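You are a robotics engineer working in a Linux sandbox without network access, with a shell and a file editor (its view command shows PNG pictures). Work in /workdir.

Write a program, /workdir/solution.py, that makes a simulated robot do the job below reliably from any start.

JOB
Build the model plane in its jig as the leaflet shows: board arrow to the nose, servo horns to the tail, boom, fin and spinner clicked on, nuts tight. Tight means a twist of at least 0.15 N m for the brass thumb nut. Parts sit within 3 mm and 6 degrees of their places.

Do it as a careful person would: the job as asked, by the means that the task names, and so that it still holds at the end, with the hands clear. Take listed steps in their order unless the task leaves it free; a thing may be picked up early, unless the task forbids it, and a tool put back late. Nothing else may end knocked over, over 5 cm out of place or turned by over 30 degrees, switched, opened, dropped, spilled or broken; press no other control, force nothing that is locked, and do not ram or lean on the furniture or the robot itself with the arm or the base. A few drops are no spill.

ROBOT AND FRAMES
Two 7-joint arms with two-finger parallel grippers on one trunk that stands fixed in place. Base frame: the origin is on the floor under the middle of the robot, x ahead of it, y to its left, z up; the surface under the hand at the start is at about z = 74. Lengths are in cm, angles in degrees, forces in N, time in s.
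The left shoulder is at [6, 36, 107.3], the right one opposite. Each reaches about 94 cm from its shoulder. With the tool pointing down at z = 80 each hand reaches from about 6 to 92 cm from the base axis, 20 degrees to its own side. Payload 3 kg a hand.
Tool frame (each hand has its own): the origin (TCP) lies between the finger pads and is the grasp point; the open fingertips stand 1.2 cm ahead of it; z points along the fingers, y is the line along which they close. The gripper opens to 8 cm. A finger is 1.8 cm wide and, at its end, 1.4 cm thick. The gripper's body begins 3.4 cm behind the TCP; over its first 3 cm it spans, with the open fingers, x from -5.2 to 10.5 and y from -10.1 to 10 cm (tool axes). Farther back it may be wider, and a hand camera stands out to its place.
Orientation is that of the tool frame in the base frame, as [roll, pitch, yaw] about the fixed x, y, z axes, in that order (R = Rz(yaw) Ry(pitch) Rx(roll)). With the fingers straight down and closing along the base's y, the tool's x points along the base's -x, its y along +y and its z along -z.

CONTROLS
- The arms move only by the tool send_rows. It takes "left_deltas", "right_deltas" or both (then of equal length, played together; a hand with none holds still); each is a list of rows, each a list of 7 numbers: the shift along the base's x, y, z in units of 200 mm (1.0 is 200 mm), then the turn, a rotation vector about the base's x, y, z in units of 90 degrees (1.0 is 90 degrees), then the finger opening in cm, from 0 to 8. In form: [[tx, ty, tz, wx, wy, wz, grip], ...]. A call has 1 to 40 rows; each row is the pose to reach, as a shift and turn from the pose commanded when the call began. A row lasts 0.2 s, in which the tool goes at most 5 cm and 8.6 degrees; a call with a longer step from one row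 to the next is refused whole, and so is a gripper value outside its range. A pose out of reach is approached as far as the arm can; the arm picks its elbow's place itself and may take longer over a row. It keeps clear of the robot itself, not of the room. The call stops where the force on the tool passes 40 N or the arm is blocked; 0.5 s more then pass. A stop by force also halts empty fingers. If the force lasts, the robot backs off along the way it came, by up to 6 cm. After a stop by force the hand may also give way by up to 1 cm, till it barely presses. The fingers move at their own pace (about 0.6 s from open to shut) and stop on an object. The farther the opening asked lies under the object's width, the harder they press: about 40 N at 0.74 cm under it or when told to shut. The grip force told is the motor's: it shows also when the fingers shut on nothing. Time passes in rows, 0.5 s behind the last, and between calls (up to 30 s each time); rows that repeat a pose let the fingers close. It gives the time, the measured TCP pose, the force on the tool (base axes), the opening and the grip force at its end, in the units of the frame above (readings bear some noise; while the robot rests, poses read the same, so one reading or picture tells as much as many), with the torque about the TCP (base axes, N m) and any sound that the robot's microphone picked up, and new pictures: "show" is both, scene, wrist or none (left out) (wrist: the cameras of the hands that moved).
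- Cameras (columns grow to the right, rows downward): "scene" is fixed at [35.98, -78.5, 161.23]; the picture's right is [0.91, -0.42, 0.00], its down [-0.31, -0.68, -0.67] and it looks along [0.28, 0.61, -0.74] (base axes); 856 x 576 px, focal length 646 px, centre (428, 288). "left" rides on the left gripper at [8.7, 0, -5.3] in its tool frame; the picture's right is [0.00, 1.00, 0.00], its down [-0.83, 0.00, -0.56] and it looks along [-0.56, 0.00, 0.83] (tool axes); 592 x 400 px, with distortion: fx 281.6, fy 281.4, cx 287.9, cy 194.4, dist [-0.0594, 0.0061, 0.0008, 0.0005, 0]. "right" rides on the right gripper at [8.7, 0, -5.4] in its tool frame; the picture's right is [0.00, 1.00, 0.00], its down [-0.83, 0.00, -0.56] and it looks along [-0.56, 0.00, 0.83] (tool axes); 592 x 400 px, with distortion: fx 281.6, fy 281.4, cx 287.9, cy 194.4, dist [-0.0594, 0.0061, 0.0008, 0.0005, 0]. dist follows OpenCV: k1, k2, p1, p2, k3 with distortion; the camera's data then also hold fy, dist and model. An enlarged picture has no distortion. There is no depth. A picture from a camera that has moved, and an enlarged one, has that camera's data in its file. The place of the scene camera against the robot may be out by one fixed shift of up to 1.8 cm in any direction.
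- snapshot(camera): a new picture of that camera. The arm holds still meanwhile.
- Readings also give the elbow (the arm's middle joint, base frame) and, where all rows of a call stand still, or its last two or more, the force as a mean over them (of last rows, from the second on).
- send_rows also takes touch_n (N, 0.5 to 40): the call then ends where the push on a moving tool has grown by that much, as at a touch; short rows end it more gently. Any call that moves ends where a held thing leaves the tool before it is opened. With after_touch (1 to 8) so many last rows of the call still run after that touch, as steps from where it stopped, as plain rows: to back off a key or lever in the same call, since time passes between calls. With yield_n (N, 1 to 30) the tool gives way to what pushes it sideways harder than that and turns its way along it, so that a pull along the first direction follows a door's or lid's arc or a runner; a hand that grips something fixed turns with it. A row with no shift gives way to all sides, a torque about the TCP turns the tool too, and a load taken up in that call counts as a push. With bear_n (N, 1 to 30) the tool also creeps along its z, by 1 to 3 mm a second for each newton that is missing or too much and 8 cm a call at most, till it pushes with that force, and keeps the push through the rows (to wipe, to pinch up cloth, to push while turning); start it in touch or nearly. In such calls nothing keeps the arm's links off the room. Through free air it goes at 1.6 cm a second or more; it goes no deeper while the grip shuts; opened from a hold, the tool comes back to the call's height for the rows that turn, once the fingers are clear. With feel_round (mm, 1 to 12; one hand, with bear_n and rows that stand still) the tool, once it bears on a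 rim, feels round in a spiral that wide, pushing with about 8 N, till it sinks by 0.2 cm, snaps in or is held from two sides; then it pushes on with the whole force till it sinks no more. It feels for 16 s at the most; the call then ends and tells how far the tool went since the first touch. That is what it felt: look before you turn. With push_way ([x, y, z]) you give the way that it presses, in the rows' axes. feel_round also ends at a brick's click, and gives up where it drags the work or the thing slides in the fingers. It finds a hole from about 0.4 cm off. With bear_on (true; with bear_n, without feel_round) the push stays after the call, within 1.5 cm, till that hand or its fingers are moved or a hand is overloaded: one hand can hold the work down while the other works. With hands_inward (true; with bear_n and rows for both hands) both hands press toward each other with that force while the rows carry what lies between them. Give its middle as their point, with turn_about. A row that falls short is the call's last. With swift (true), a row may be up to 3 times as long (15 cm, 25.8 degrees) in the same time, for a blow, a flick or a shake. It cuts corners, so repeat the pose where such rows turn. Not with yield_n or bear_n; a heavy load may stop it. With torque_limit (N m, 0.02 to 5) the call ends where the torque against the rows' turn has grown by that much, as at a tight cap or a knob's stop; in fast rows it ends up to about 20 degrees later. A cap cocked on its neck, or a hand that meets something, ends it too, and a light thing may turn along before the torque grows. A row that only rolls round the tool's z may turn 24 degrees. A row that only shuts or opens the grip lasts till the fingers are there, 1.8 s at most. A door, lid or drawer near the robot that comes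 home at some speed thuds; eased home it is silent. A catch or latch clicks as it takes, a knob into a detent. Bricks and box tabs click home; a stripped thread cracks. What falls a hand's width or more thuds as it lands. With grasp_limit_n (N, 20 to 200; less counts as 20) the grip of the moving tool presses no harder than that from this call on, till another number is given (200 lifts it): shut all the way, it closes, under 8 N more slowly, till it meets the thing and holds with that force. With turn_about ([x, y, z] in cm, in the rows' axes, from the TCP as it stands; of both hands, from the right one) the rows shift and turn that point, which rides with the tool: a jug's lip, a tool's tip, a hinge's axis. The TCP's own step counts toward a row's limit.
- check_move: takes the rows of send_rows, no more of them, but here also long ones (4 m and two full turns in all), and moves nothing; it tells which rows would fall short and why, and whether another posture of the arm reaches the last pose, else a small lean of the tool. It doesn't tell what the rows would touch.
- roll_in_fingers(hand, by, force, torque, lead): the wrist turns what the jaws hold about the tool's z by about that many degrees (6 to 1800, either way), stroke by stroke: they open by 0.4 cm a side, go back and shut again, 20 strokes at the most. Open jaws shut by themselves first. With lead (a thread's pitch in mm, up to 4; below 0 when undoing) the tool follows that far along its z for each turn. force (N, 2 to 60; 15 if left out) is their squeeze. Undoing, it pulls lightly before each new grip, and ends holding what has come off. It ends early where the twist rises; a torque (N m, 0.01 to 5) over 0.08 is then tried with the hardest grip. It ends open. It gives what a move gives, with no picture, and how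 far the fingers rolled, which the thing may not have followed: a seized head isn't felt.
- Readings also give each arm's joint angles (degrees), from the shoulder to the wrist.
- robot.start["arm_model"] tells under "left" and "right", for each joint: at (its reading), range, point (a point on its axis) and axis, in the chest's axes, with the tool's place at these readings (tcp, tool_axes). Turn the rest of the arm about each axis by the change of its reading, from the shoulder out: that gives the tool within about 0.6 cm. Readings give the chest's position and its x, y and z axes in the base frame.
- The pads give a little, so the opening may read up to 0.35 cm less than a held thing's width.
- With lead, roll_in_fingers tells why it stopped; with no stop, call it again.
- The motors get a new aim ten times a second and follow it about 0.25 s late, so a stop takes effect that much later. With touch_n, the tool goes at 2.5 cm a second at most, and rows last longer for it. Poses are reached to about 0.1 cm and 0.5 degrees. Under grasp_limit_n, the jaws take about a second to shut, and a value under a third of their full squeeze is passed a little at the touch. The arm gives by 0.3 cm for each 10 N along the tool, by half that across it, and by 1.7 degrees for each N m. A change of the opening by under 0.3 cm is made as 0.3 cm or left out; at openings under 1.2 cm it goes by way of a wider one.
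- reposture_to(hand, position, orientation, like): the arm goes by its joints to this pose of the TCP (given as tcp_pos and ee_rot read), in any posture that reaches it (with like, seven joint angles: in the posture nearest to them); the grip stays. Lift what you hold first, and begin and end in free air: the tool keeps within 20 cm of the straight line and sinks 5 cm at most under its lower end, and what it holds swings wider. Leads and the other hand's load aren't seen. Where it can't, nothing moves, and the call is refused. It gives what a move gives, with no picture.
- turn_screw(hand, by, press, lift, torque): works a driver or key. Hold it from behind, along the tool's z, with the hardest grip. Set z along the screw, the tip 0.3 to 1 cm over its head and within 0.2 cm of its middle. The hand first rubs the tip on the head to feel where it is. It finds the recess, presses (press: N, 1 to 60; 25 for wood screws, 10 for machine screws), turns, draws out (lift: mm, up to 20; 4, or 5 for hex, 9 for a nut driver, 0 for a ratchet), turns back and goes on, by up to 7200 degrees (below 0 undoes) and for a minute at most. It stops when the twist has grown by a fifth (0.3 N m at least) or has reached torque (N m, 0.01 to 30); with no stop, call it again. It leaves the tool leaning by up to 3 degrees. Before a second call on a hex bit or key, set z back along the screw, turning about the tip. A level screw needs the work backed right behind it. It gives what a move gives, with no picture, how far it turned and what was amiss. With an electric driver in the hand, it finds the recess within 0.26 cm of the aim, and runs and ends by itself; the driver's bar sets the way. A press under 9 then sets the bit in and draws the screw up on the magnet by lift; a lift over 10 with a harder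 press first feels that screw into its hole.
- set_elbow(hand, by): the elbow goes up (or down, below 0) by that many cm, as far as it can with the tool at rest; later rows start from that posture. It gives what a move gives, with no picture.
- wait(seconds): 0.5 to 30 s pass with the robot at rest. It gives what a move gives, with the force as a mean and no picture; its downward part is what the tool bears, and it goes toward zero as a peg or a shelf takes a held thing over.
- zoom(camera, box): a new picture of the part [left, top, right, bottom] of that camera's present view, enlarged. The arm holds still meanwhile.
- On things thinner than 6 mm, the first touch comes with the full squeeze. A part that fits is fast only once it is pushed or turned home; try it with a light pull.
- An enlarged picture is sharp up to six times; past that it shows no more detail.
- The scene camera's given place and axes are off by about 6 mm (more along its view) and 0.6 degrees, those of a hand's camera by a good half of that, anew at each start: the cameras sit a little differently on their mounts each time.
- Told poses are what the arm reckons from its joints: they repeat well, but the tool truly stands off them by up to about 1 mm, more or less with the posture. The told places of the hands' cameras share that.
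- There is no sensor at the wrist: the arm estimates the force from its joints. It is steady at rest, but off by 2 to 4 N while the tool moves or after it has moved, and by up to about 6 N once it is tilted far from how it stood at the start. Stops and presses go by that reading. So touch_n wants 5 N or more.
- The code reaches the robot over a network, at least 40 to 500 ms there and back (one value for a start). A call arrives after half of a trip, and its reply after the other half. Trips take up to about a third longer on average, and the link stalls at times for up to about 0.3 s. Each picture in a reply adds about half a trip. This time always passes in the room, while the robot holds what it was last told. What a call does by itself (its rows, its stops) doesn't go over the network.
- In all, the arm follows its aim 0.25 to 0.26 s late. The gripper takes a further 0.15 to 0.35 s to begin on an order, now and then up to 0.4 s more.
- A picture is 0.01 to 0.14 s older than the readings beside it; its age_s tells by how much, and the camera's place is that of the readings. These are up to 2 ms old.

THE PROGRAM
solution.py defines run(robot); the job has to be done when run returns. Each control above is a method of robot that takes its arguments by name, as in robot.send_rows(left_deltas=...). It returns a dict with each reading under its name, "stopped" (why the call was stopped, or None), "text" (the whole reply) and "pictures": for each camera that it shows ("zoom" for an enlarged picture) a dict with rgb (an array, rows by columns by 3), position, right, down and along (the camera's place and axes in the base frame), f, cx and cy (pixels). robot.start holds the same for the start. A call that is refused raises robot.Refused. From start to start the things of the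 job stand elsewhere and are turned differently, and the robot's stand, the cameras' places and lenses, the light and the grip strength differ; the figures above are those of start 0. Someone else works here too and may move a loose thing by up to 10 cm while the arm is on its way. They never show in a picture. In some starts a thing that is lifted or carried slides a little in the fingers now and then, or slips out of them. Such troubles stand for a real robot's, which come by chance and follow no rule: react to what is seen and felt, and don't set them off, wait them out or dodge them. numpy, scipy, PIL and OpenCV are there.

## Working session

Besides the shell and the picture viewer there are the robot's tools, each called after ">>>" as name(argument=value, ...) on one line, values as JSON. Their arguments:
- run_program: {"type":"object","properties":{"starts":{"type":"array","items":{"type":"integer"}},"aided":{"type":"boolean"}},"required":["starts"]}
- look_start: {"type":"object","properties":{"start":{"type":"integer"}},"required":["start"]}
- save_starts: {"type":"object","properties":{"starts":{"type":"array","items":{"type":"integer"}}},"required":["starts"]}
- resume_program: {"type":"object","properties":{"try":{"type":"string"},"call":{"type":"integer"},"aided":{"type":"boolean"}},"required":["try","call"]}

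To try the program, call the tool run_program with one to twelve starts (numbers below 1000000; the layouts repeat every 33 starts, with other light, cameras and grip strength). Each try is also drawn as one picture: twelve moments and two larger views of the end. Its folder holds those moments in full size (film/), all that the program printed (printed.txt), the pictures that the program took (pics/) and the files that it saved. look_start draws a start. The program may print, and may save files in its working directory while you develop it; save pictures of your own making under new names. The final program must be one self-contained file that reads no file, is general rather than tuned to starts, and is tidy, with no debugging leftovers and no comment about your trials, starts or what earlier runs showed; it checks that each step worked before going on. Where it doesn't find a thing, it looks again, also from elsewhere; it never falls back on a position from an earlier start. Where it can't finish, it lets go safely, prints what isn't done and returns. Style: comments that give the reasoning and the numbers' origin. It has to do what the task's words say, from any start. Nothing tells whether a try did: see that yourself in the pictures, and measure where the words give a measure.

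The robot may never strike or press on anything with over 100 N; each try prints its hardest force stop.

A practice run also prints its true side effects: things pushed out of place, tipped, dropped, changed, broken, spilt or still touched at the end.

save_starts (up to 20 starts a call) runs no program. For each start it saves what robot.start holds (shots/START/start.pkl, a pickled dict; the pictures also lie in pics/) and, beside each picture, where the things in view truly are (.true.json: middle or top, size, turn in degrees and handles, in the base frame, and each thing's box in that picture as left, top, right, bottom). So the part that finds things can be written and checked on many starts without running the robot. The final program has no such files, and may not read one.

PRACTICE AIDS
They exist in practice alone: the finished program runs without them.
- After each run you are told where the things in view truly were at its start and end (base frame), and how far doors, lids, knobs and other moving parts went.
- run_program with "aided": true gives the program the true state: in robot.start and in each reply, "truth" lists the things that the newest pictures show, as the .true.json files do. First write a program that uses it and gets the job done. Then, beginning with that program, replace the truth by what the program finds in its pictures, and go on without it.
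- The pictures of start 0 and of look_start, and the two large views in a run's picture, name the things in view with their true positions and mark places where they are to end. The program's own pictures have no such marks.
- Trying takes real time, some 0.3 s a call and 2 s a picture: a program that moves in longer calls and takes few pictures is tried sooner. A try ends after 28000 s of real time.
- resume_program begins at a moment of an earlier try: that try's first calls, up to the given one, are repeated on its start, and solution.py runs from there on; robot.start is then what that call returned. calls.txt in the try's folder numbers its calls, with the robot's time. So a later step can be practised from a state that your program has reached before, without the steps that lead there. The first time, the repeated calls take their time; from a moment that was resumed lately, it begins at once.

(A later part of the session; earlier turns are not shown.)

View /workdir/view/a.png

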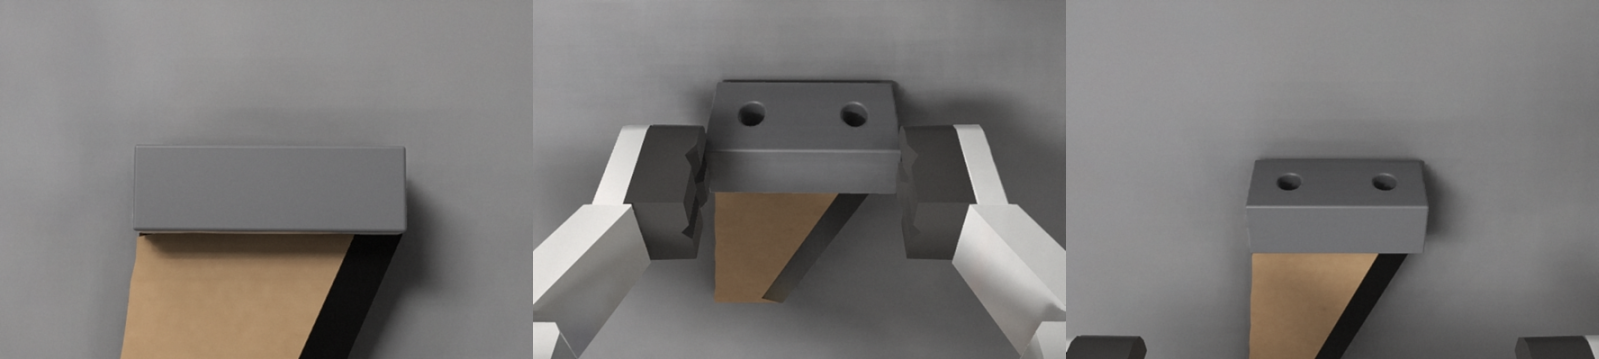

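```bash
cd /workdir && wc -l src/*.py dev/*.py && cat src/a_geom.py src/b_kit.py
```

```text
   224 src/a_geom.py
   167 src/b_kit.py
   251 src/c_vision.py
   108 src/d_find.py
   129 src/d_kinds.py
   121 src/e_chain.py
   157 src/f_arm.py
    99 src/g_grip.py
   233 src/h_bench.py
   221 src/i_plan.py
   240 src/j_job.py
    31 dev/base0.py
     5 dev/build.py
    84 dev/dv.py
    10 dev/e1.py
    32 dev/e2.py
    73 dev/e3.py
     4 dev/e4.py
    55 dev/e5.py
    26 dev/e6.py
    27 dev/e7.py
     7 dev/ed.py
    14 dev/f1.py
    14 dev/f2.py
     7 dev/f3.py
    15 dev/g1.py
    26 dev/g2.py
    24 dev/g3.py
    15 dev/g4.py
     9 dev/h1.py
    14 dev/h2.py
    17 dev/h3.py
     9 dev/h4.py
    31 dev/h5.py
     9 dev/h6.py
     3 dev/h7.py
    21 dev/kin0.py
     8 dev/lg.py
    68 dev/lib.py
     9 dev/m1.py
    21 dev/m2.py
    21 dev/m3.py
    34 dev/m4.py
    16 dev/m5.py
    21 dev/m6.py
     7 dev/m7.py
    71 dev/m8.py
     8 dev/m9.py
    12 dev/mont.py
    13 dev/ms.py
     4 dev/pv.py
     8 dev/q1.py
    24 dev/r1.py
     7 dev/r2.py
    36 dev/r3.py
    65 dev/rec.py
    10 dev/resume.py
    14 dev/s1.py
    23 dev/s2.py
     4 dev/s3.py
    28 dev/s4.py
    17 dev/s5.py
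    38 dev/sf.py
     8 dev/t1.py
    13 dev/x1.py
  3140 total
import heapq
import itertools
import time
from functools import cached_property

import cv2
import numpy as np
from scipy.spatial import ConvexHull, cKDTree
from scipy.spatial.transform import Rotation

# ----------------------------------------------------------------------------------------------
# Poses and shapes.  Lengths are in cm, angles in degrees, poses are 4 x 4 matrices.
# ----------------------------------------------------------------------------------------------

X, Y, Z = np.eye(3)


def unit(v):
    v = np.asarray(v, float)
    return v / (np.linalg.norm(v, axis=-1, keepdims=True) + 1e-12)


def rotation(vector):
    """Rotation matrix of a rotation vector in radians."""
    return cv2.Rodrigues(np.asarray(vector, float))[0]


def spin(axis, angles):
    """Rotation matrices about one axis, for an array of angles in radians."""
    K = np.cross(np.eye(3), axis)
    return np.eye(3) + np.sin(angles)[..., None, None] * K + (1 - np.cos(angles))[..., None, None] * (K @ K)


def rotvec(R):
    return Rotation.from_matrix(R[:3, :3]).as_rotvec()


def shift(x=0.0, y=0.0, z=0.0):
    T = np.eye(4)
    T[:3, 3] = x, y, z
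    return T


def turn(axis, degrees):
    T = np.eye(4)
    T[:3, :3] = rotation(np.asarray(axis, float) * np.radians(degrees))
    return T


def pose(R, p):
    T = np.eye(4)
    T[:3, :3], T[:3, 3] = R[:3, :3], p
    return T


def inv(T):
    return pose(T[:3, :3].T, -T[:3, :3].T @ T[:3, 3])


def apply(T, points):
    return np.asarray(points, float) @ T[:3, :3].T + T[:3, 3]


def nudge(v):
    """The pose for six numbers: a shift, then a rotation vector in radians."""
    return pose(rotation(v[3:]), v[:3])


def angle_between(A, B):
    return np.degrees(np.arccos(np.clip((np.trace(A[:3, :3].T @ B[:3, :3]) - 1) / 2, -1, 1)))


def blend(A, B, s):
    """The pose that lies the fraction s of the way from A to B."""
    return pose(rotation(s * rotvec(B[:3, :3] @ A[:3, :3].T)) @ A[:3, :3], A[:3, 3] + s * (B[:3, 3] - A[:3, 3]))


def ring(x, y, z, r, n=32):
    a = np.arange(n) * 2 * np.pi / n
    return np.c_[x + r * np.cos(a), y + r * np.sin(a), np.full(n, z)]


class Solid:
    """A convex body, given by its corners, with the name of its colour."""

    def __init__(self, points, paint, traced=True):
        self.hull = ConvexHull(np.asarray(points, float))
        self.points = self.hull.points[self.hull.vertices]
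        _, first, self.face = np.unique(self.hull.equations.round(4) + 0.0, axis=0, return_index=True,
                                        return_inverse=True)
        self.planes = self.hull.equations[first]
        self.paint, self.traced = paint, traced

    def edges(self):
        """Each edge as its two ends and the normals of the two faces that meet in it."""
        hull, face = self.hull, self.face.ravel()
        for i, neighbours in enumerate(hull.neighbors):
            for k, j in enumerate(neighbours):
                if i < j and face[i] != face[j]:
                    a, b = hull.points[np.delete(hull.simplices[i], k)]
                    yield a, b, hull.equations[i, :3], hull.equations[j, :3]


def box(x0, x1, y0, y1, z0, z1, paint, radius=0.0, traced=True):
    """A block, with its edges rounded to that radius."""
    if not radius:
        return Solid(list(itertools.product((x0, x1), (y0, y1), (z0, z1))), paint, traced)
    low, high = np.minimum([x0, y0, z0], [x1, y1, z1]), np.maximum([x0, y0, z0], [x1, y1, z1])
    octant = unit([v for v in itertools.product(range(5), repeat=3) if sum(v) == 4])
    signs = np.array(list(itertools.product((-1, 1), repeat=3)))
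    return Solid(np.vstack([np.where(s > 0, high - radius, low + radius) + radius * s * octant for s in signs]),
                 paint, traced)


def lathe(x, y, profile, paint, n=32, frame=None, traced=True):
    """A round body about an upright axis, from (height, radius) pairs."""
    points = np.vstack([ring(x, y, z, r, n) for z, r in profile])
    return Solid(points if frame is None else apply(frame, points), paint, traced)


def slab(outline, z0, z1, paint, frame=None, traced=True):
    points = np.array([(x, y, z) for x, y in outline for z in (z0, z1)], float)
    return Solid(points if frame is None else apply(frame, points), paint, traced)


def mark(outline, z, paint, frame=None, up=1):
    """A flat patch on a face: a label, a stripe or the mouth of a hole."""
    points = np.array([(p[0], p[1], z) for p in outline], float)
    frame = np.eye(4) if frame is None else frame
    return apply(frame, points), up * frame[:3, 2], paint


def hole(x, y, z, r, frame=None, up=1):
    return mark(ring(x, y, z, r, 20), z, "hole", frame, up)


def rectangle(x0, x1, y0, y1):
    return [(x0, y0), (x1, y0), (x1, y1), (x0, y1)]


class Shape:
    """A thing made of convex solids and flat marks, with its edges cut into short pieces."""

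    def __init__(self, solids, marks=(), step=0.08, slack=0.03):
        self.solids, self.marks, self.slack = list(solids), list(marks), slack
        self.planes = np.vstack([s.planes for s in self.solids])
        self.starts = np.cumsum([0] + [len(s.planes) for s in self.solids[:-1]])
        self.points = np.vstack([s.points for s in self.solids])
        low, high = self.points.min(0), self.points.max(0)
        self.middle, self.size = (low + high) / 2, high - low
        self.radius = np.linalg.norm(self.points - self.middle, axis=1).max()
        edges = [(*e, i) for i, s in enumerate(self.solids) if s.traced for e in s.edges()]
        edges += [(a, b, normal, normal, -1) for points, normal, _ in self.marks
                  for a, b in zip(points, np.roll(points, 1, 0))]
        self.at = np.zeros((0, 3))
        if edges:
            self._cut(*(np.array(column) for column in zip(*edges)), step)

    def _cut(self, a, b, n1, n2, owner, step):
        length = np.linalg.norm(b - a, axis=1)
        count = np.ceil(length / step).astype(int)
        i = np.repeat(np.arange(len(a)), count)
        s = (np.arange(len(i)) - np.repeat(np.cumsum(count) - count, count) + 0.5) / count[i]
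        at, n1, n2 = a[i] + s[:, None] * (b - a)[i], n1[i], n2[i]
        # Where another solid lies on one of its faces, an edge is a seam or a soft inner corner.
        seam = (self.depth(at + 0.004 * n1 - 0.004 * unit(n2 - n1 * np.sum(n1 * n2, 1, keepdims=True))) > 0) \
            | (self.depth(at + 0.004 * n2 - 0.004 * unit(n1 - n2 * np.sum(n1 * n2, 1, keepdims=True))) > 0)
        keep = ~seam
        self.at, self.n1, self.n2, i = at[keep], n1[keep], n2[keep], i[keep]
        self.along, self.length, self.owner = unit(b - a)[i], (length / count)[i], owner[i]
        # Faces that meet at under 28 degrees stand for a curved surface: only its outline shows.
        self.smooth = (np.sum(self.n1 * self.n2, 1) > 0.88) & (self.owner >= 0)

    def surface(self, spacing):
        """Points strewn evenly over the outside, with their normals and paints."""
        points, normals, paints = [], [], []
        for solid in self.solids:
            a, b, c = solid.hull.points[solid.hull.simplices].transpose(1, 0, 2)
            area = np.cumsum(np.linalg.norm(np.cross(b - a, c - a), axis=1)) / 2
            k = np.arange(np.ceil(area[-1] / spacing ** 2)) + 0.5
            i = np.searchsorted(area, k / len(k) * area[-1])
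            # Steps by the powers of the plastic number fill a square without clumps.
            uv = k[:, None] * (0.754878, 0.569840) % 1
            uv = np.where(uv.sum(1, keepdims=True) > 1, 1 - uv, uv)
            points.append(a[i] + uv[:, :1] * (b - a)[i] + uv[:, 1:] * (c - a)[i])
            normals.append(solid.hull.equations[i, :3])
            paints += [solid.paint] * len(i)
        points, normals, paints = np.vstack(points), np.vstack(normals), np.array(paints, object)
        for outline, normal, paint in self.marks:
            flat = np.delete(np.arange(3), np.abs(normal).argmax())
            for i in np.flatnonzero((np.abs((points - outline[0]) @ normal) < 0.01) & (normals @ normal > 0.9)):
                if cv2.pointPolygonTest(outline[:, flat].astype(np.float32), tuple(points[i, flat]), False) >= 0:
                    paints[i] = paint
        outside = self.depth(points + 0.02 * normals) < 0
        return points[outside], normals[outside], paints[outside]

    @cached_property
    def cloud(self):
        """Points on faces and edges, close enough that no corner of a finger slips far between them."""
        points = np.vstack([self.points, self.at, self.surface(max(0.3, self.radius / 40))[0]])
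        return points[np.unique(np.floor(points / 0.3), axis=0, return_index=True)[1]]

    def depth(self, points):
        """How deep each point lies in the shape; negative outside, and then never an overestimate of the gap."""
        out = np.empty(len(points))
        for k in range(0, len(points), 2000):
            heights = points[k:k + 2000] @ self.planes[:, :3].T + self.planes[:, 3]
            out[k:k + 2000] = -np.maximum.reduceat(heights, self.starts, axis=1).min(1)
        return out

    def hides(self, eye, points, grown=-0.012):
        """Which points the shape, grown by that much, hides from the eye (all in the shape's frame)."""
        rays = points - eye
        s = np.clip((self.middle - eye) @ rays.T / np.sum(rays * rays, 1), 0, 1)
        near = np.flatnonzero(np.linalg.norm(eye + s[:, None] * rays - self.middle, axis=1) < self.radius + grown + 0.1)
        hidden = np.zeros(len(points), bool)
        if len(near):
            slope = (rays[near] @ self.planes[:, :3].T).astype(np.float32)
            slope[slope == 0] = 1e-9
            t = -(self.planes[:, :3] @ eye + self.planes[:, 3] - grown).astype(np.float32) / slope
            enter = np.maximum.reduceat(np.where(slope < 0, t, 0), self.starts, axis=1)
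            leave = np.minimum.reduceat(np.where(slope > 0, t, 1), self.starts, axis=1)
            hidden[near] = (np.maximum(enter, 0) < np.minimum(leave, 1)).any(1)
        return hidden


# ----------------------------------------------------------------------------------------------
# The kit.  All sizes were measured by fitting these shapes to enlarged pictures from several sides.
# The plane's frame has its origin on the table under the tray's middle, x to the nose, y to port.
# A part's own axes are the plane's when it is mounted; motor, propeller and spinner have z along the shaft.
# ----------------------------------------------------------------------------------------------

SIDES = (-1, 1)
FLOOR, PAD_TOP, SHAFT_Z = 6.85, 7.325, 8.75


def peg(x, y, r, z0, z1, paint="white"):
    return lathe(x, y, [(z0, r), (z1 - 0.15, r), (z1, r - 0.1)], paint, 16)


def disc(z0, z1, r, chamfer, paint):
    return lathe(0, 0, [(z0, r - chamfer), (z0 + chamfer, r), (z1 - chamfer, r), (z1, r - chamfer)], paint)


def pocket(x, y, a, b, top):
    """Four walls with a lead-in, round an opening of half sizes a and b."""
    walls = []
    for k in range(4):
        near, wide = (a, b + 0.27) if k % 2 == 0 else (b, a)
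        section = ((near, FLOOR), (near + 0.27, FLOOR), (near + 0.27, top), (near + 0.12, top), (near, top - 0.19))
        walls.append(Solid(apply(shift(x, y) @ turn(Z, 90 * k), [(u, v, z) for v in (-wide, wide) for u, z in section]),
                           "white"))
    return walls


def fuselage_shape():
    solids = [box(-12.9, 12.9, -4.4, 4.4, 6.58, FLOOR, "white", traced=False),
              box(-17.4, -13, -1.2, 1.2, 6.58, PAD_TOP, "white"),
              box(13, 16, -2.3, 2.3, 6.58, FLOOR, "white"),
              box(14.83, 15.76, -0.69, 0.69, FLOOR, 7.32, "white"),
              box(12.7, 13, -2.0, 2.0, 9.13, 9.95, "white"),
              *pocket(-10.4, 0, 1.15, 2.05, 7.45), *pocket(9.2, 0, 3.15, 1.55, 7.65)]
    for s in SIDES:
        solids += [box(-13, 13, s * 4.22, s * 4.5, 6.58, 9.13, "white"),
                   box(s * 12.72, s * 13, -4.22, 4.22, 6.58, 9.13, "white"),
                   box(0.31, 5.5, s * 4.5, s * 6.5, 6.58, PAD_TOP, "white"),
                   box(12.7, 13.96, s * 2.0, s * 2.3, FLOOR, 9.95, "white"),
                   box(13.58, 13.96, s * 1.49, s * 2.0, FLOOR, 9.95, "white"),
                   peg(1.8, s * 1.8, 0.2, FLOOR, 9.255), peg(-1.8, s * 1.8, 0.2, FLOOR, 9.255),
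                   peg(1.6, s * 5.5, 0.3, PAD_TOP, 9.3), peg(4.0, s * 5.5, 0.29, PAD_TOP, 12.16),
                   peg(-15.21 + s, 0, 0.3, PAD_TOP, 8.95), *pocket(-5.8, s * 1.7, 1.45, 0.71, 7.85)]
    return Shape(solids, step=0.12)


def jig_shape():
    solids = [box(-30, 14, -3, 3, 0, 0.75, "wood"), box(-0.8, 2.2, -14.6, 14.6, 0, 0.74, "wood"),
              box(-29.4, -28.2, -1.6, 1.6, 0.75, 7.3, "wood"), box(-16, -14.8, -1.2, 1.2, 0.75, 6.58, "wood")]
    for s in SIDES:
        solids += [box(-0.8, 2.2, s * 13.4, s * 14.6, 0.74, 7.3, "wood"),
                   box(s * 11.6, s * 12.8, -5.2, 5.2, 0.75, 6.58, "wood")]
        for t in SIDES:
            solids += [box(s * 11.6, s * 12.8, t * 4.5, t * 5.2, 6.58, 7.66, "wood"),
                       box(s * 12.8, s * 13.6, t * 2.8, t * 4.2, 5.2, 7.66, "wood")]
    return Shape(solids, step=0.2)


def through(places, top, r):
    """Both mouths of holes that go right through."""
    return [hole(x, y, z, r, up=up) for x, y in places for z, up in ((top, 1), (0, -1))]


def sheet(root, tip, z0, z1, frame=None):
    """A cardboard panel and its black leading edge, from (trailing x, leading x, span) at root and tip."""
    (t0, l0, y0), (t1, l1, y1) = root, tip
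    along = unit([l1 - l0, y1 - y0])
    inward = 0.78 * np.sign(y1 - y0) * np.array([-along[1], along[0]])
    strip = [(l0, y0), (l1, y1), tuple(np.array([l1, y1]) + inward), (l0 - 0.78 / abs(along[1]), y0)]
    marks = [mark(strip, z, "black", frame, up) for z, up in ((z1, 1), (z0, -1))]
    return slab([(t0, y0), (l0, y0), (l1, y1), (t1, y1)], z0, z1, "card", frame), marks


def wing_shape(s, paint):
    panel, marks = sheet((-6.2, 2.65, s * 0.9), (-5.68, -0.87, s * 13.55), 0, 0.3)
    tip = [(-5.77, s * 11.22), (-1.17, s * 11.22), (-1.8, s * 13.55), (-5.68, s * 13.55)]
    return Shape([box(-2.4, 2.4, -0.9, 0.9, 0, 3.0, "grey"), panel],
                 marks + [mark(tip, 0.3, paint)] + through([(-1.2, 0), (1.2, 0)], 3.0, 0.34), step=0.12)


def tailplane_shape():
    (a, marks_a), (b, marks_b) = (sheet((-2.61, 2.66, s * 0.8), (-2.61, 0.27, s * 7.61), 0, 0.3) for s in SIDES)
    return Shape([box(-2.2, 2.2, -0.8, 0.8, 0, 1.2, "grey"), a, b],
                 marks_a + marks_b + through([(-1.2, 0), (1.2, 0)], 1.2, 0.3), step=0.1)


def fin_shape():
    panel, marks = sheet((-2.2, 2.22, 1.4), (-3.0, -0.76, 8.0), -0.15, 0.15, turn(X, 90))
    return Shape([box(-2.2, 2.2, -0.9, 0.9, 0, 1.4, "grey"), panel],
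                 marks + [hole(s * 1.2, 0, 0, 0.3, up=-1) for s in SIDES])


def boom_shape():
    return Shape([box(-2, 2, -1, 1, 0, 2, "orange"), box(-11.42, -2, -0.7, 0.7, 0, 1.4, "orange"),
                  box(-15.8, -11.42, -1, 1, 0, 1.4, "orange")]
                 + [peg(-13.6 + 1.2 * s, 0, 0.25, 1.4, 3.8, "orange") for s in SIDES],
                 through([(-1, 0), (1, 0)], 2, 0.34), step=0.1)


def board_shape():
    arrow = [(-0.18, -0.3), (0.92, -0.3), (0.92, -0.9), (2.32, 0), (0.92, 0.9), (0.92, 0.3), (-0.18, 0.3)]
    return Shape([box(-2.5, 2.5, -2.5, 2.5, 0, 0.16, "mint"), box(-1.7, -0.5, -0.6, 0.6, 0.16, 0.28, "black")]
                 + [box(-1.1, 1.1, s * 2.0, s * 2.5, 0.16, 1.1, "black") for s in SIDES],
                 [mark(arrow, 0.16, "red")] + through([(1.8 * s, 1.8 * t) for s in SIDES for t in SIDES], 0.16, 0.255))


def servo_shape():
    return Shape([box(-1.4, 1.4, -0.65, 0.65, 0, 2.6, "slate"), box(-1.95, 1.95, -0.64, 0.64, 1.85, 2.05, "slate"),
                  lathe(-0.7, 0, [(2.6, 0.62), (3.0, 0.62)], "slate"), lathe(0.1, 0, [(2.6, 0.3), (2.9, 0.3)], "slate"),
                  lathe(-0.7, 0, [(3.0, 0.45), (3.58, 0.45)], "white"), box(-2.48, -0.7, -0.28, 0.28, 3.36, 3.55, "white")],
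                 [mark(rectangle(-1, 1, 0.6, 1.5), s * 0.65, "white", turn(X, 90), s) for s in SIDES], step=0.06)


def motor_shape():
    return Shape([box(-1.9, 1.9, -1.9, 1.9, 0, 0.4, "black"), lathe(0, 0, [(0.4, 1.4), (2.82, 1.4), (3.0, 1.2)], "red"),
                  lathe(0, 0, [(3.0, 0.6), (3.35, 0.6)], "steel"), peg(0, 0, 0.25, 3.35, 5.48, "steel")])


def propeller_shape():
    # Stations along a blade: radius, half chord, and how far the twist lifts one edge.
    stations = [(0.65, 0.4, 0.18), (1.6, 0.6, 0.27), (2.8, 0.82, 0.34), (4.0, 0.85, 0.29), (5.3, 0.74, 0.21),
                (6.5, 0.55, 0.13), (7.1, 0.39, 0.07), (7.58, 0.1, 0.02)]
    solids = [lathe(0, 0, [(0, 0.75), (1, 0.75)], "black")]
    for s in SIDES:
        solids += [Solid([(s * x, s * e * w, 0.52 + e * lift + t) for x, w, lift in pair for e in SIDES
                          for t in (-0.03, 0.03)], "yellow" if pair[0][0] > 6 else "black")
                   for pair in zip(stations, stations[1:])]
    return Shape(solids, through([(0, 0)], 1, 0.29))


def spinner_shape():
    profile = [(0, 1.1), (1.16, 1.1), (1.7, 1.01), (2.2, 0.8), (2.6, 0.52), (2.8, 0.28), (2.88, 0.05)]
    return Shape([lathe(0, 0, profile, "white")], [hole(0, 0, 0, 0.29, up=-1)], step=0.05)


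def nut_shape():
    return Shape([disc(0.35, 1.3, 1.2, 0.05, "brass"), lathe(0, 0, [(0, 0.7), (0.35, 0.7)], "brass")],
                 through([(0, 0)], 1.3, 0.387), step=0.05)


def spacer_shape():
    return Shape([disc(0, 1.3, 0.6, 0.05, "blue")], through([(0, 0)], 1.3, 0.286), step=0.04)


def battery_shape():
    return Shape([box(-3.1, 3.1, -1.5, 1.5, 0, 2.2, "yellow", 0.25)],
                 [mark(rectangle(-2.22, 2.22, -1.11, 1.11), 2.2, "label")])


def receiver_shape():
    return Shape([box(-1.1, 1.1, -2, 2, 0, 1.8, "purple", 0.15)])


def bridge_shape():
    return Shape([box(-1.3, 1.3, -6.7, 6.7, 0, 0.79, "orange")], through([(0, -5.5), (0, 5.5)], 0.79, 0.36))


FUSELAGE, JIG = fuselage_shape(), jig_shape()
SIDEWAYS = turn(Z, 90) @ turn(X, 90)
# The leaflet is an A3 sheet that leans back by 32 degrees on a stand; its origin is the middle of its foot.
LEAFLET = Shape([slab([(0, 0), (15.74, 25.19), (18.5, 0)], -21, 21, "white", SIDEWAYS)], step=0.3)
# What may stand on the next bench, which begins 55 cm ahead of the tray's middle.
NEXT_BENCH = Shape([box(58, 80, -40, 45, 0, 7, "blue"), box(58, 80, 15, 45, 7, 28, "blue")], step=1.0)
```

```bash
cd /workdir && cat src/j_job.py
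```

```text
# ----------------------------------------------------------------------------------------------
# The job: taking parts, setting them down or in place, and checking each of these.
# ----------------------------------------------------------------------------------------------

class Job(Planner):
    def take_stock(self):
        first = [Picture(self.robot.start["pictures"][arm.side], arm.camera, fingers(arm.tool, arm.gap)) for arm in self.arms]
        self.plane = self.find_jig(first)
        pictures = self.survey()
        self.calibrate(pictures)
        self.leaflet = self.find_leaflet(pictures)
        self.locate(self.parts, pictures)

    def views(self, arm, part, T, near):
        """Pictures of a part in the pose T: a close one round the point `near`, and a whole one if the part is large."""
        if part.shape.radius < 4:
            return [arm.picture(apply(T, part.shape.middle), part.shape.radius + 0.3)]
        return [arm.picture(near, 3.0), arm.picture()]

    def search(self, part, near):
        """Looks for a part that isn't where it was thought to be: round that point, then all over the table."""
        arm = min(self.arms, key=lambda arm: np.linalg.norm(arm.chain.shoulder - near))
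        self.park(self.other(arm))
        part.T, pictures = None, []
        toward = unit((arm.chain.shoulder - near) * (1, 1, 0))
        for angle in (0, 70, -70):
            side = apply(turn(Z, angle), toward)
            if self.look_from(arm, np.r_[near[:2], self.plane[2, 3] + 28] + 10 * side, np.r_[near[:2], self.plane[2, 3]], side):
                pictures.append(arm.picture())
                if len(pictures) > 1:
                    self.locate([part], pictures, dropped=True)
                    if part.T is not None:
                        return
        self.locate([part], self.survey(), dropped=True)

    def sight(self, arm, part, move, T, slack):
        """The pose of a part on the table, from a close look; it was thought to be T."""
        site = move.grip.T[:3, 3]
        fit = self.settle(part, T, self.views(arm, part, T, apply(T, site)), slack)
        self.log("  sight", f"{fit.support:.2f}/{fit.count}", fit.moved[:3], np.degrees(fit.moved[3:]))
        if fit.support < 0.45:
            part.T, part.last_seen = None, apply(T, part.shape.middle)
            raise Trouble("it isn't where it was")
        if part.kind.round and abs(T[2, 2]) > 0.7:
            # A round part shows no turn about its axis.
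            fit.T = shift(*(apply(fit.T, site) - apply(T, site))) @ T
        part.T = part.kind.grounded(min((fit.T @ S for S in part.kind.alike), key=lambda A: angle_between(A, T)), self.plane[2, 3])
        if not part.kind.same(part.T, T, 0.8 * slack, 10 * slack):
            raise Trouble("it has moved a little")
        return part.T

    def take(self, part, move):
        """Takes a part from the table.  As it may be moved meanwhile, it is looked at again before the jaws shut."""
        arm, site = move.arm, move.grip.T[:3, 3]
        self.park(self.other(arm))
        self.travel(arm, *move.hover)
        arm.jaws(move.opening)
        tool = self.sight(arm, part, move, move.source, 0.5) @ move.hold
        arm.go(tool @ shift(0, 0, -3.0))
        left = np.linalg.norm(arm.feel(tool, 8, 0.4))
        if left > 0.25:
            raise Trouble(f"the hand touched something {left:.1f} cm early")
        self.sight(arm, part, move, part.T, 0.35)
        arm.jaws(0)
        self.log("  shut", "gap %.2f of %.2f" % (arm.gap, move.grip.width), arm.reply[arm.side + "_grasp_force"])
        if not -0.55 < arm.gap - move.grip.width < 0.15:
            raise Trouble(f"the jaws shut to {arm.gap:.1f} cm, not {move.grip.width:.1f} cm")
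        # Shutting centres the part between the pads and turns its faces square to them.
        part.in_hand = shift(*(apply(inv(arm.tool) @ part.T, site) - apply(inv(move.hold), site)) * (1, 0, 1)) @ inv(move.hold)

    def check_hold(self, arm, part, pictures):
        """Measures how the part sits in the fingers.  It can slide along the pads and turn about their normal."""
        T, others = arm.tool @ part.in_hand, self.things(part)
        firm = Fit(part.shape, T, pictures, (0.07, 0.06, 0.07, 0.7, 1.0, 0.7), 0.25, arm.tool, arm.tool[:3, 3], others)
        slid = Fit(part.shape, T, pictures, (0.5, 0.06, 0.5, 1.0, 10, 1.0), 1.0, arm.tool, arm.tool[:3, 3], others)
        fit = slid if slid.support > firm.support + 0.06 else firm
        self.log("  hold", f"{firm.support:.2f} {slid.support:.2f}/{firm.count}", firm.moved[:3], np.degrees(firm.moved[3:]), slid.moved[:3], np.degrees(slid.moved[3:]))
        if fit.support < 0.4:
            raise Trouble("it doesn't show in the fingers as it should")
        part.in_hand = inv(arm.tool) @ fit.T

    def base_seen(self, step, pictures, part_pose):
        """The pose of what the step's part goes on, as these pictures show it: this takes out the arm's own error."""
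        base, where = step.on and step.on.part, self.target(step)[0][:3, 3]
        shape, T = (base.shape, base.T) if base else (FUSELAGE, self.plane)
        others = [thing for thing in self.things(step.part, base) if thing[0] is not shape] + [(step.kind.shape, part_pose)]
        fit = Fit(shape, T, pictures, (0.12, 0.12, 0.1, *[0.7 if base else 0.2] * 3), 0.3, pivot=where, others=others)
        self.log("  base", f"{fit.support:.2f}/{fit.count}", fit.moved[:3], np.degrees(fit.moved[3:]), np.sqrt(np.diag(fit.covariance))[:3] * 10)
        return fit.T @ inv(T) if fit.support > 0.35 else np.eye(4)

    def let_go(self, arm, part, opening):
        part.T, part.in_hand = arm.tool @ part.in_hand, None
        arm.jaws(opening)
        arm.go(arm.aim @ shift(0, 0, -HOVER / 2), 0.6)

    def set_down(self, part, move, T):
        """Sets the held part down on the table, in about the pose T."""
        arm = move.arm
        self.travel(arm, shift(0, 0, 3) @ T @ move.hold, part=part)
        self.check_hold(arm, part, self.views(arm, part, arm.tool @ part.in_hand, arm.tool[:3, 3]))
        tool = part.kind.grounded(T @ move.hold @ part.in_hand, self.plane[2, 3] + 0.04) @ inv(part.in_hand)
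        arm.go(shift(0, 0, 0.8) @ tool, 1.0)
        left = arm.feel(tool)
        self.log("  down", left)
        self.let_go(arm, part, move.release)
        part.T = part.kind.settled(part.T, self.plane[2, 3])

    def insert(self, step, move):
        """Brings the held part onto its pegs or into its pocket, aiming by a picture that shows both."""
        arm, part = move.arm, step.part
        seat, out = self.target(step)
        self.travel(arm, *move.above, part=part)
        for attempt in range(3):
            pictures = self.views(arm, part, arm.tool @ part.in_hand, arm.tool[:3, 3])
            pictures += [arm.picture(seat[:3, 3] + step.lead / 2 * out, 4.5)] if len(pictures) < 2 else []
            self.check_hold(arm, part, pictures)
            goal = self.base_seen(step, pictures, arm.tool @ part.in_hand) @ move.goal
            tool, way = goal @ inv(part.in_hand), np.linalg.norm(move.put.out) - 1
            arm.go(shift(*(way + 0.4) * out) @ tool, 0.4)
            left = -arm.feel(tool) @ out
            self.log("  in", "left %.2f of %.2f" % (left, way), arm.force, (arm.reply["stopped"] or "")[:60], arm.clicks)
            if left > 0.15 and step.fix != "thread":
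                arm.bear(-out, 12, **({"feel_round": 3} if left > way - 0.45 else {}))
                left = (arm.tool - tool)[:3, 3] @ out
                self.log("  on", "left %.2f" % left, apply(inv(tool), arm.tool[:3, 3]), arm.force, arm.clicks, said(arm))
            if left < way - 0.45 or step.fix == "thread":
                return tool
            arm.go(shift(*(way + 1) * out) @ tool, 0.5)
        raise Trouble("it doesn't go in")

    def press(self, arm, out, clicks):
        """Pushes the held part home, harder each time, till it clicks."""
        for newtons in (14, 22, 30):
            if arm.clicks > clicks:
                break
            before = arm.tool
            arm.bear(-out, newtons)
            self.log("  press", newtons, (arm.tool - before)[:3, 3], arm.force, said(arm))
        return arm.clicks > clicks

    def tighten(self, arm):
        for _ in range(5):
            before = arm.tool
            reply = arm.call("roll_in_fingers", hand=arm.side, by=1800, force=15, torque=0.25, lead=1.0)
            arm.aim, arm.opening = arm.tool, arm.gap
            self.log("  roll", (arm.tool - before)[:3, 3], arm.gap, said(arm))
            if reply["stopped"]:
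                break

    def check_seat(self, arm, step):
        """Looks at the part in its place; returns how far out it stands along its way in, and its other errors."""
        part, (seat, out) = step.part, self.target(step)
        pictures = self.views(arm, part, part.T, seat[:3, 3])
        pictures += [arm.picture(seat[:3, 3], 4.5)] if len(pictures) < 2 else []
        drift = self.base_seen(step, pictures, part.T)
        seat = min((seat @ S for S in part.kind.alike), key=lambda T: angle_between(T, part.T))
        axes = pose(np.c_[unit(np.cross(self.plane[:3, 1], out)), self.plane[:3, 1], out], (0, 0, 0))
        others = [(shape, drift @ T) for shape, T in self.things(part)]
        fit = Fit(part.shape, drift @ seat, pictures, (0.06, 0.06, 0.4, 1.5, 1.5, 1.5), 0.7, axes, (drift @ seat)[:3, 3], others)
        self.log("  seat", f"{fit.support:.2f}/{fit.count}", fit.moved[:3], np.degrees(fit.moved[3:]))
        part.T = inv(drift) @ fit.T
        return fit

    def mount(self, step, move):
        arm, part, clicks = move.arm, step.part, move.arm.clicks
        self.insert(step, move)
        out = self.target(step)[1]
        if step.fix == "click" and np.linalg.norm(move.put.out) > step.lead + 0.9:
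            self.press(arm, out, clicks)
        if step.fix == "thread":
            self.tighten(arm)
        self.let_go(arm, part, move.release)
        self.check_seat(arm, step)
        part.mounted = True

    def advance(self, step, mounting, waiting=()):
        """Brings the step's part to where it can be mounted from and, if asked to, mounts it.
        If other steps are `waiting` for the room that the part takes up, it only goes out of their way."""
        part = step.part
        for _ in range(8):
            if part.T is None:
                self.search(part, part.last_seen)
            move, last = self.plan(step, away=bool(waiting))
            if move is None:
                blockers = self.blockers(step, waiting)
                self.log(step.kind.name, "blocked by", [other.kind.name for other in blockers])
                if not blockers:
                    raise Trouble("no way to take it was found")
                self.advance(blockers[0], False, (*waiting, step))
                continue
            if last and not mounting:
                return
            self.log(step.kind.name, "mount" if last else "stop", describe(move))
            try:
                self.take(part, move)
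                if last:
                    return self.mount(step, move)
                self.set_down(part, move, move.goal)
                self.checkpoint()
                if waiting:
                    return
            except Trouble as trouble:
                self.log("  TROUBLE", trouble)
                self.recover(part, move)
                self.troubles = getattr(self, "troubles", 0) + 1
                if self.troubles > 3:
                    raise

    def recover(self, part, move):
        """After a trouble: a part that is still held goes back to where it lay, and a lost one is looked for."""
        arm = move.arm
        if part.in_hand is None:
            arm.jaws(move.opening)
            if np.linalg.norm((arm.tool - move.source @ move.hold)[:3, 3]) < HOVER - 1:
                arm.go(move.hover[0], 0.8)
            return
        if arm.gap > 0.5:
            try:
                return self.set_down(part, move, move.source)
            except Trouble:
                if arm.gap > 0.5:
                    raise
        part.T, part.in_hand, part.last_seen = None, None, arm.tool[:3, 3]

    def build(self):
        for k, step in enumerate(self.steps):
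            if not step.part.mounted:
                # From the boom on, the plane overhangs the table: first clear away what would be caught under it.
                for later in self.steps[k + 1:] if step.kind is BOOM else ():
                    self.advance(later, False)
                    self.checkpoint()
                self.advance(step, True)
                self.checkpoint()
        for arm in self.arms:
            self.park(arm)

    def checkpoint(self):
        pass
```

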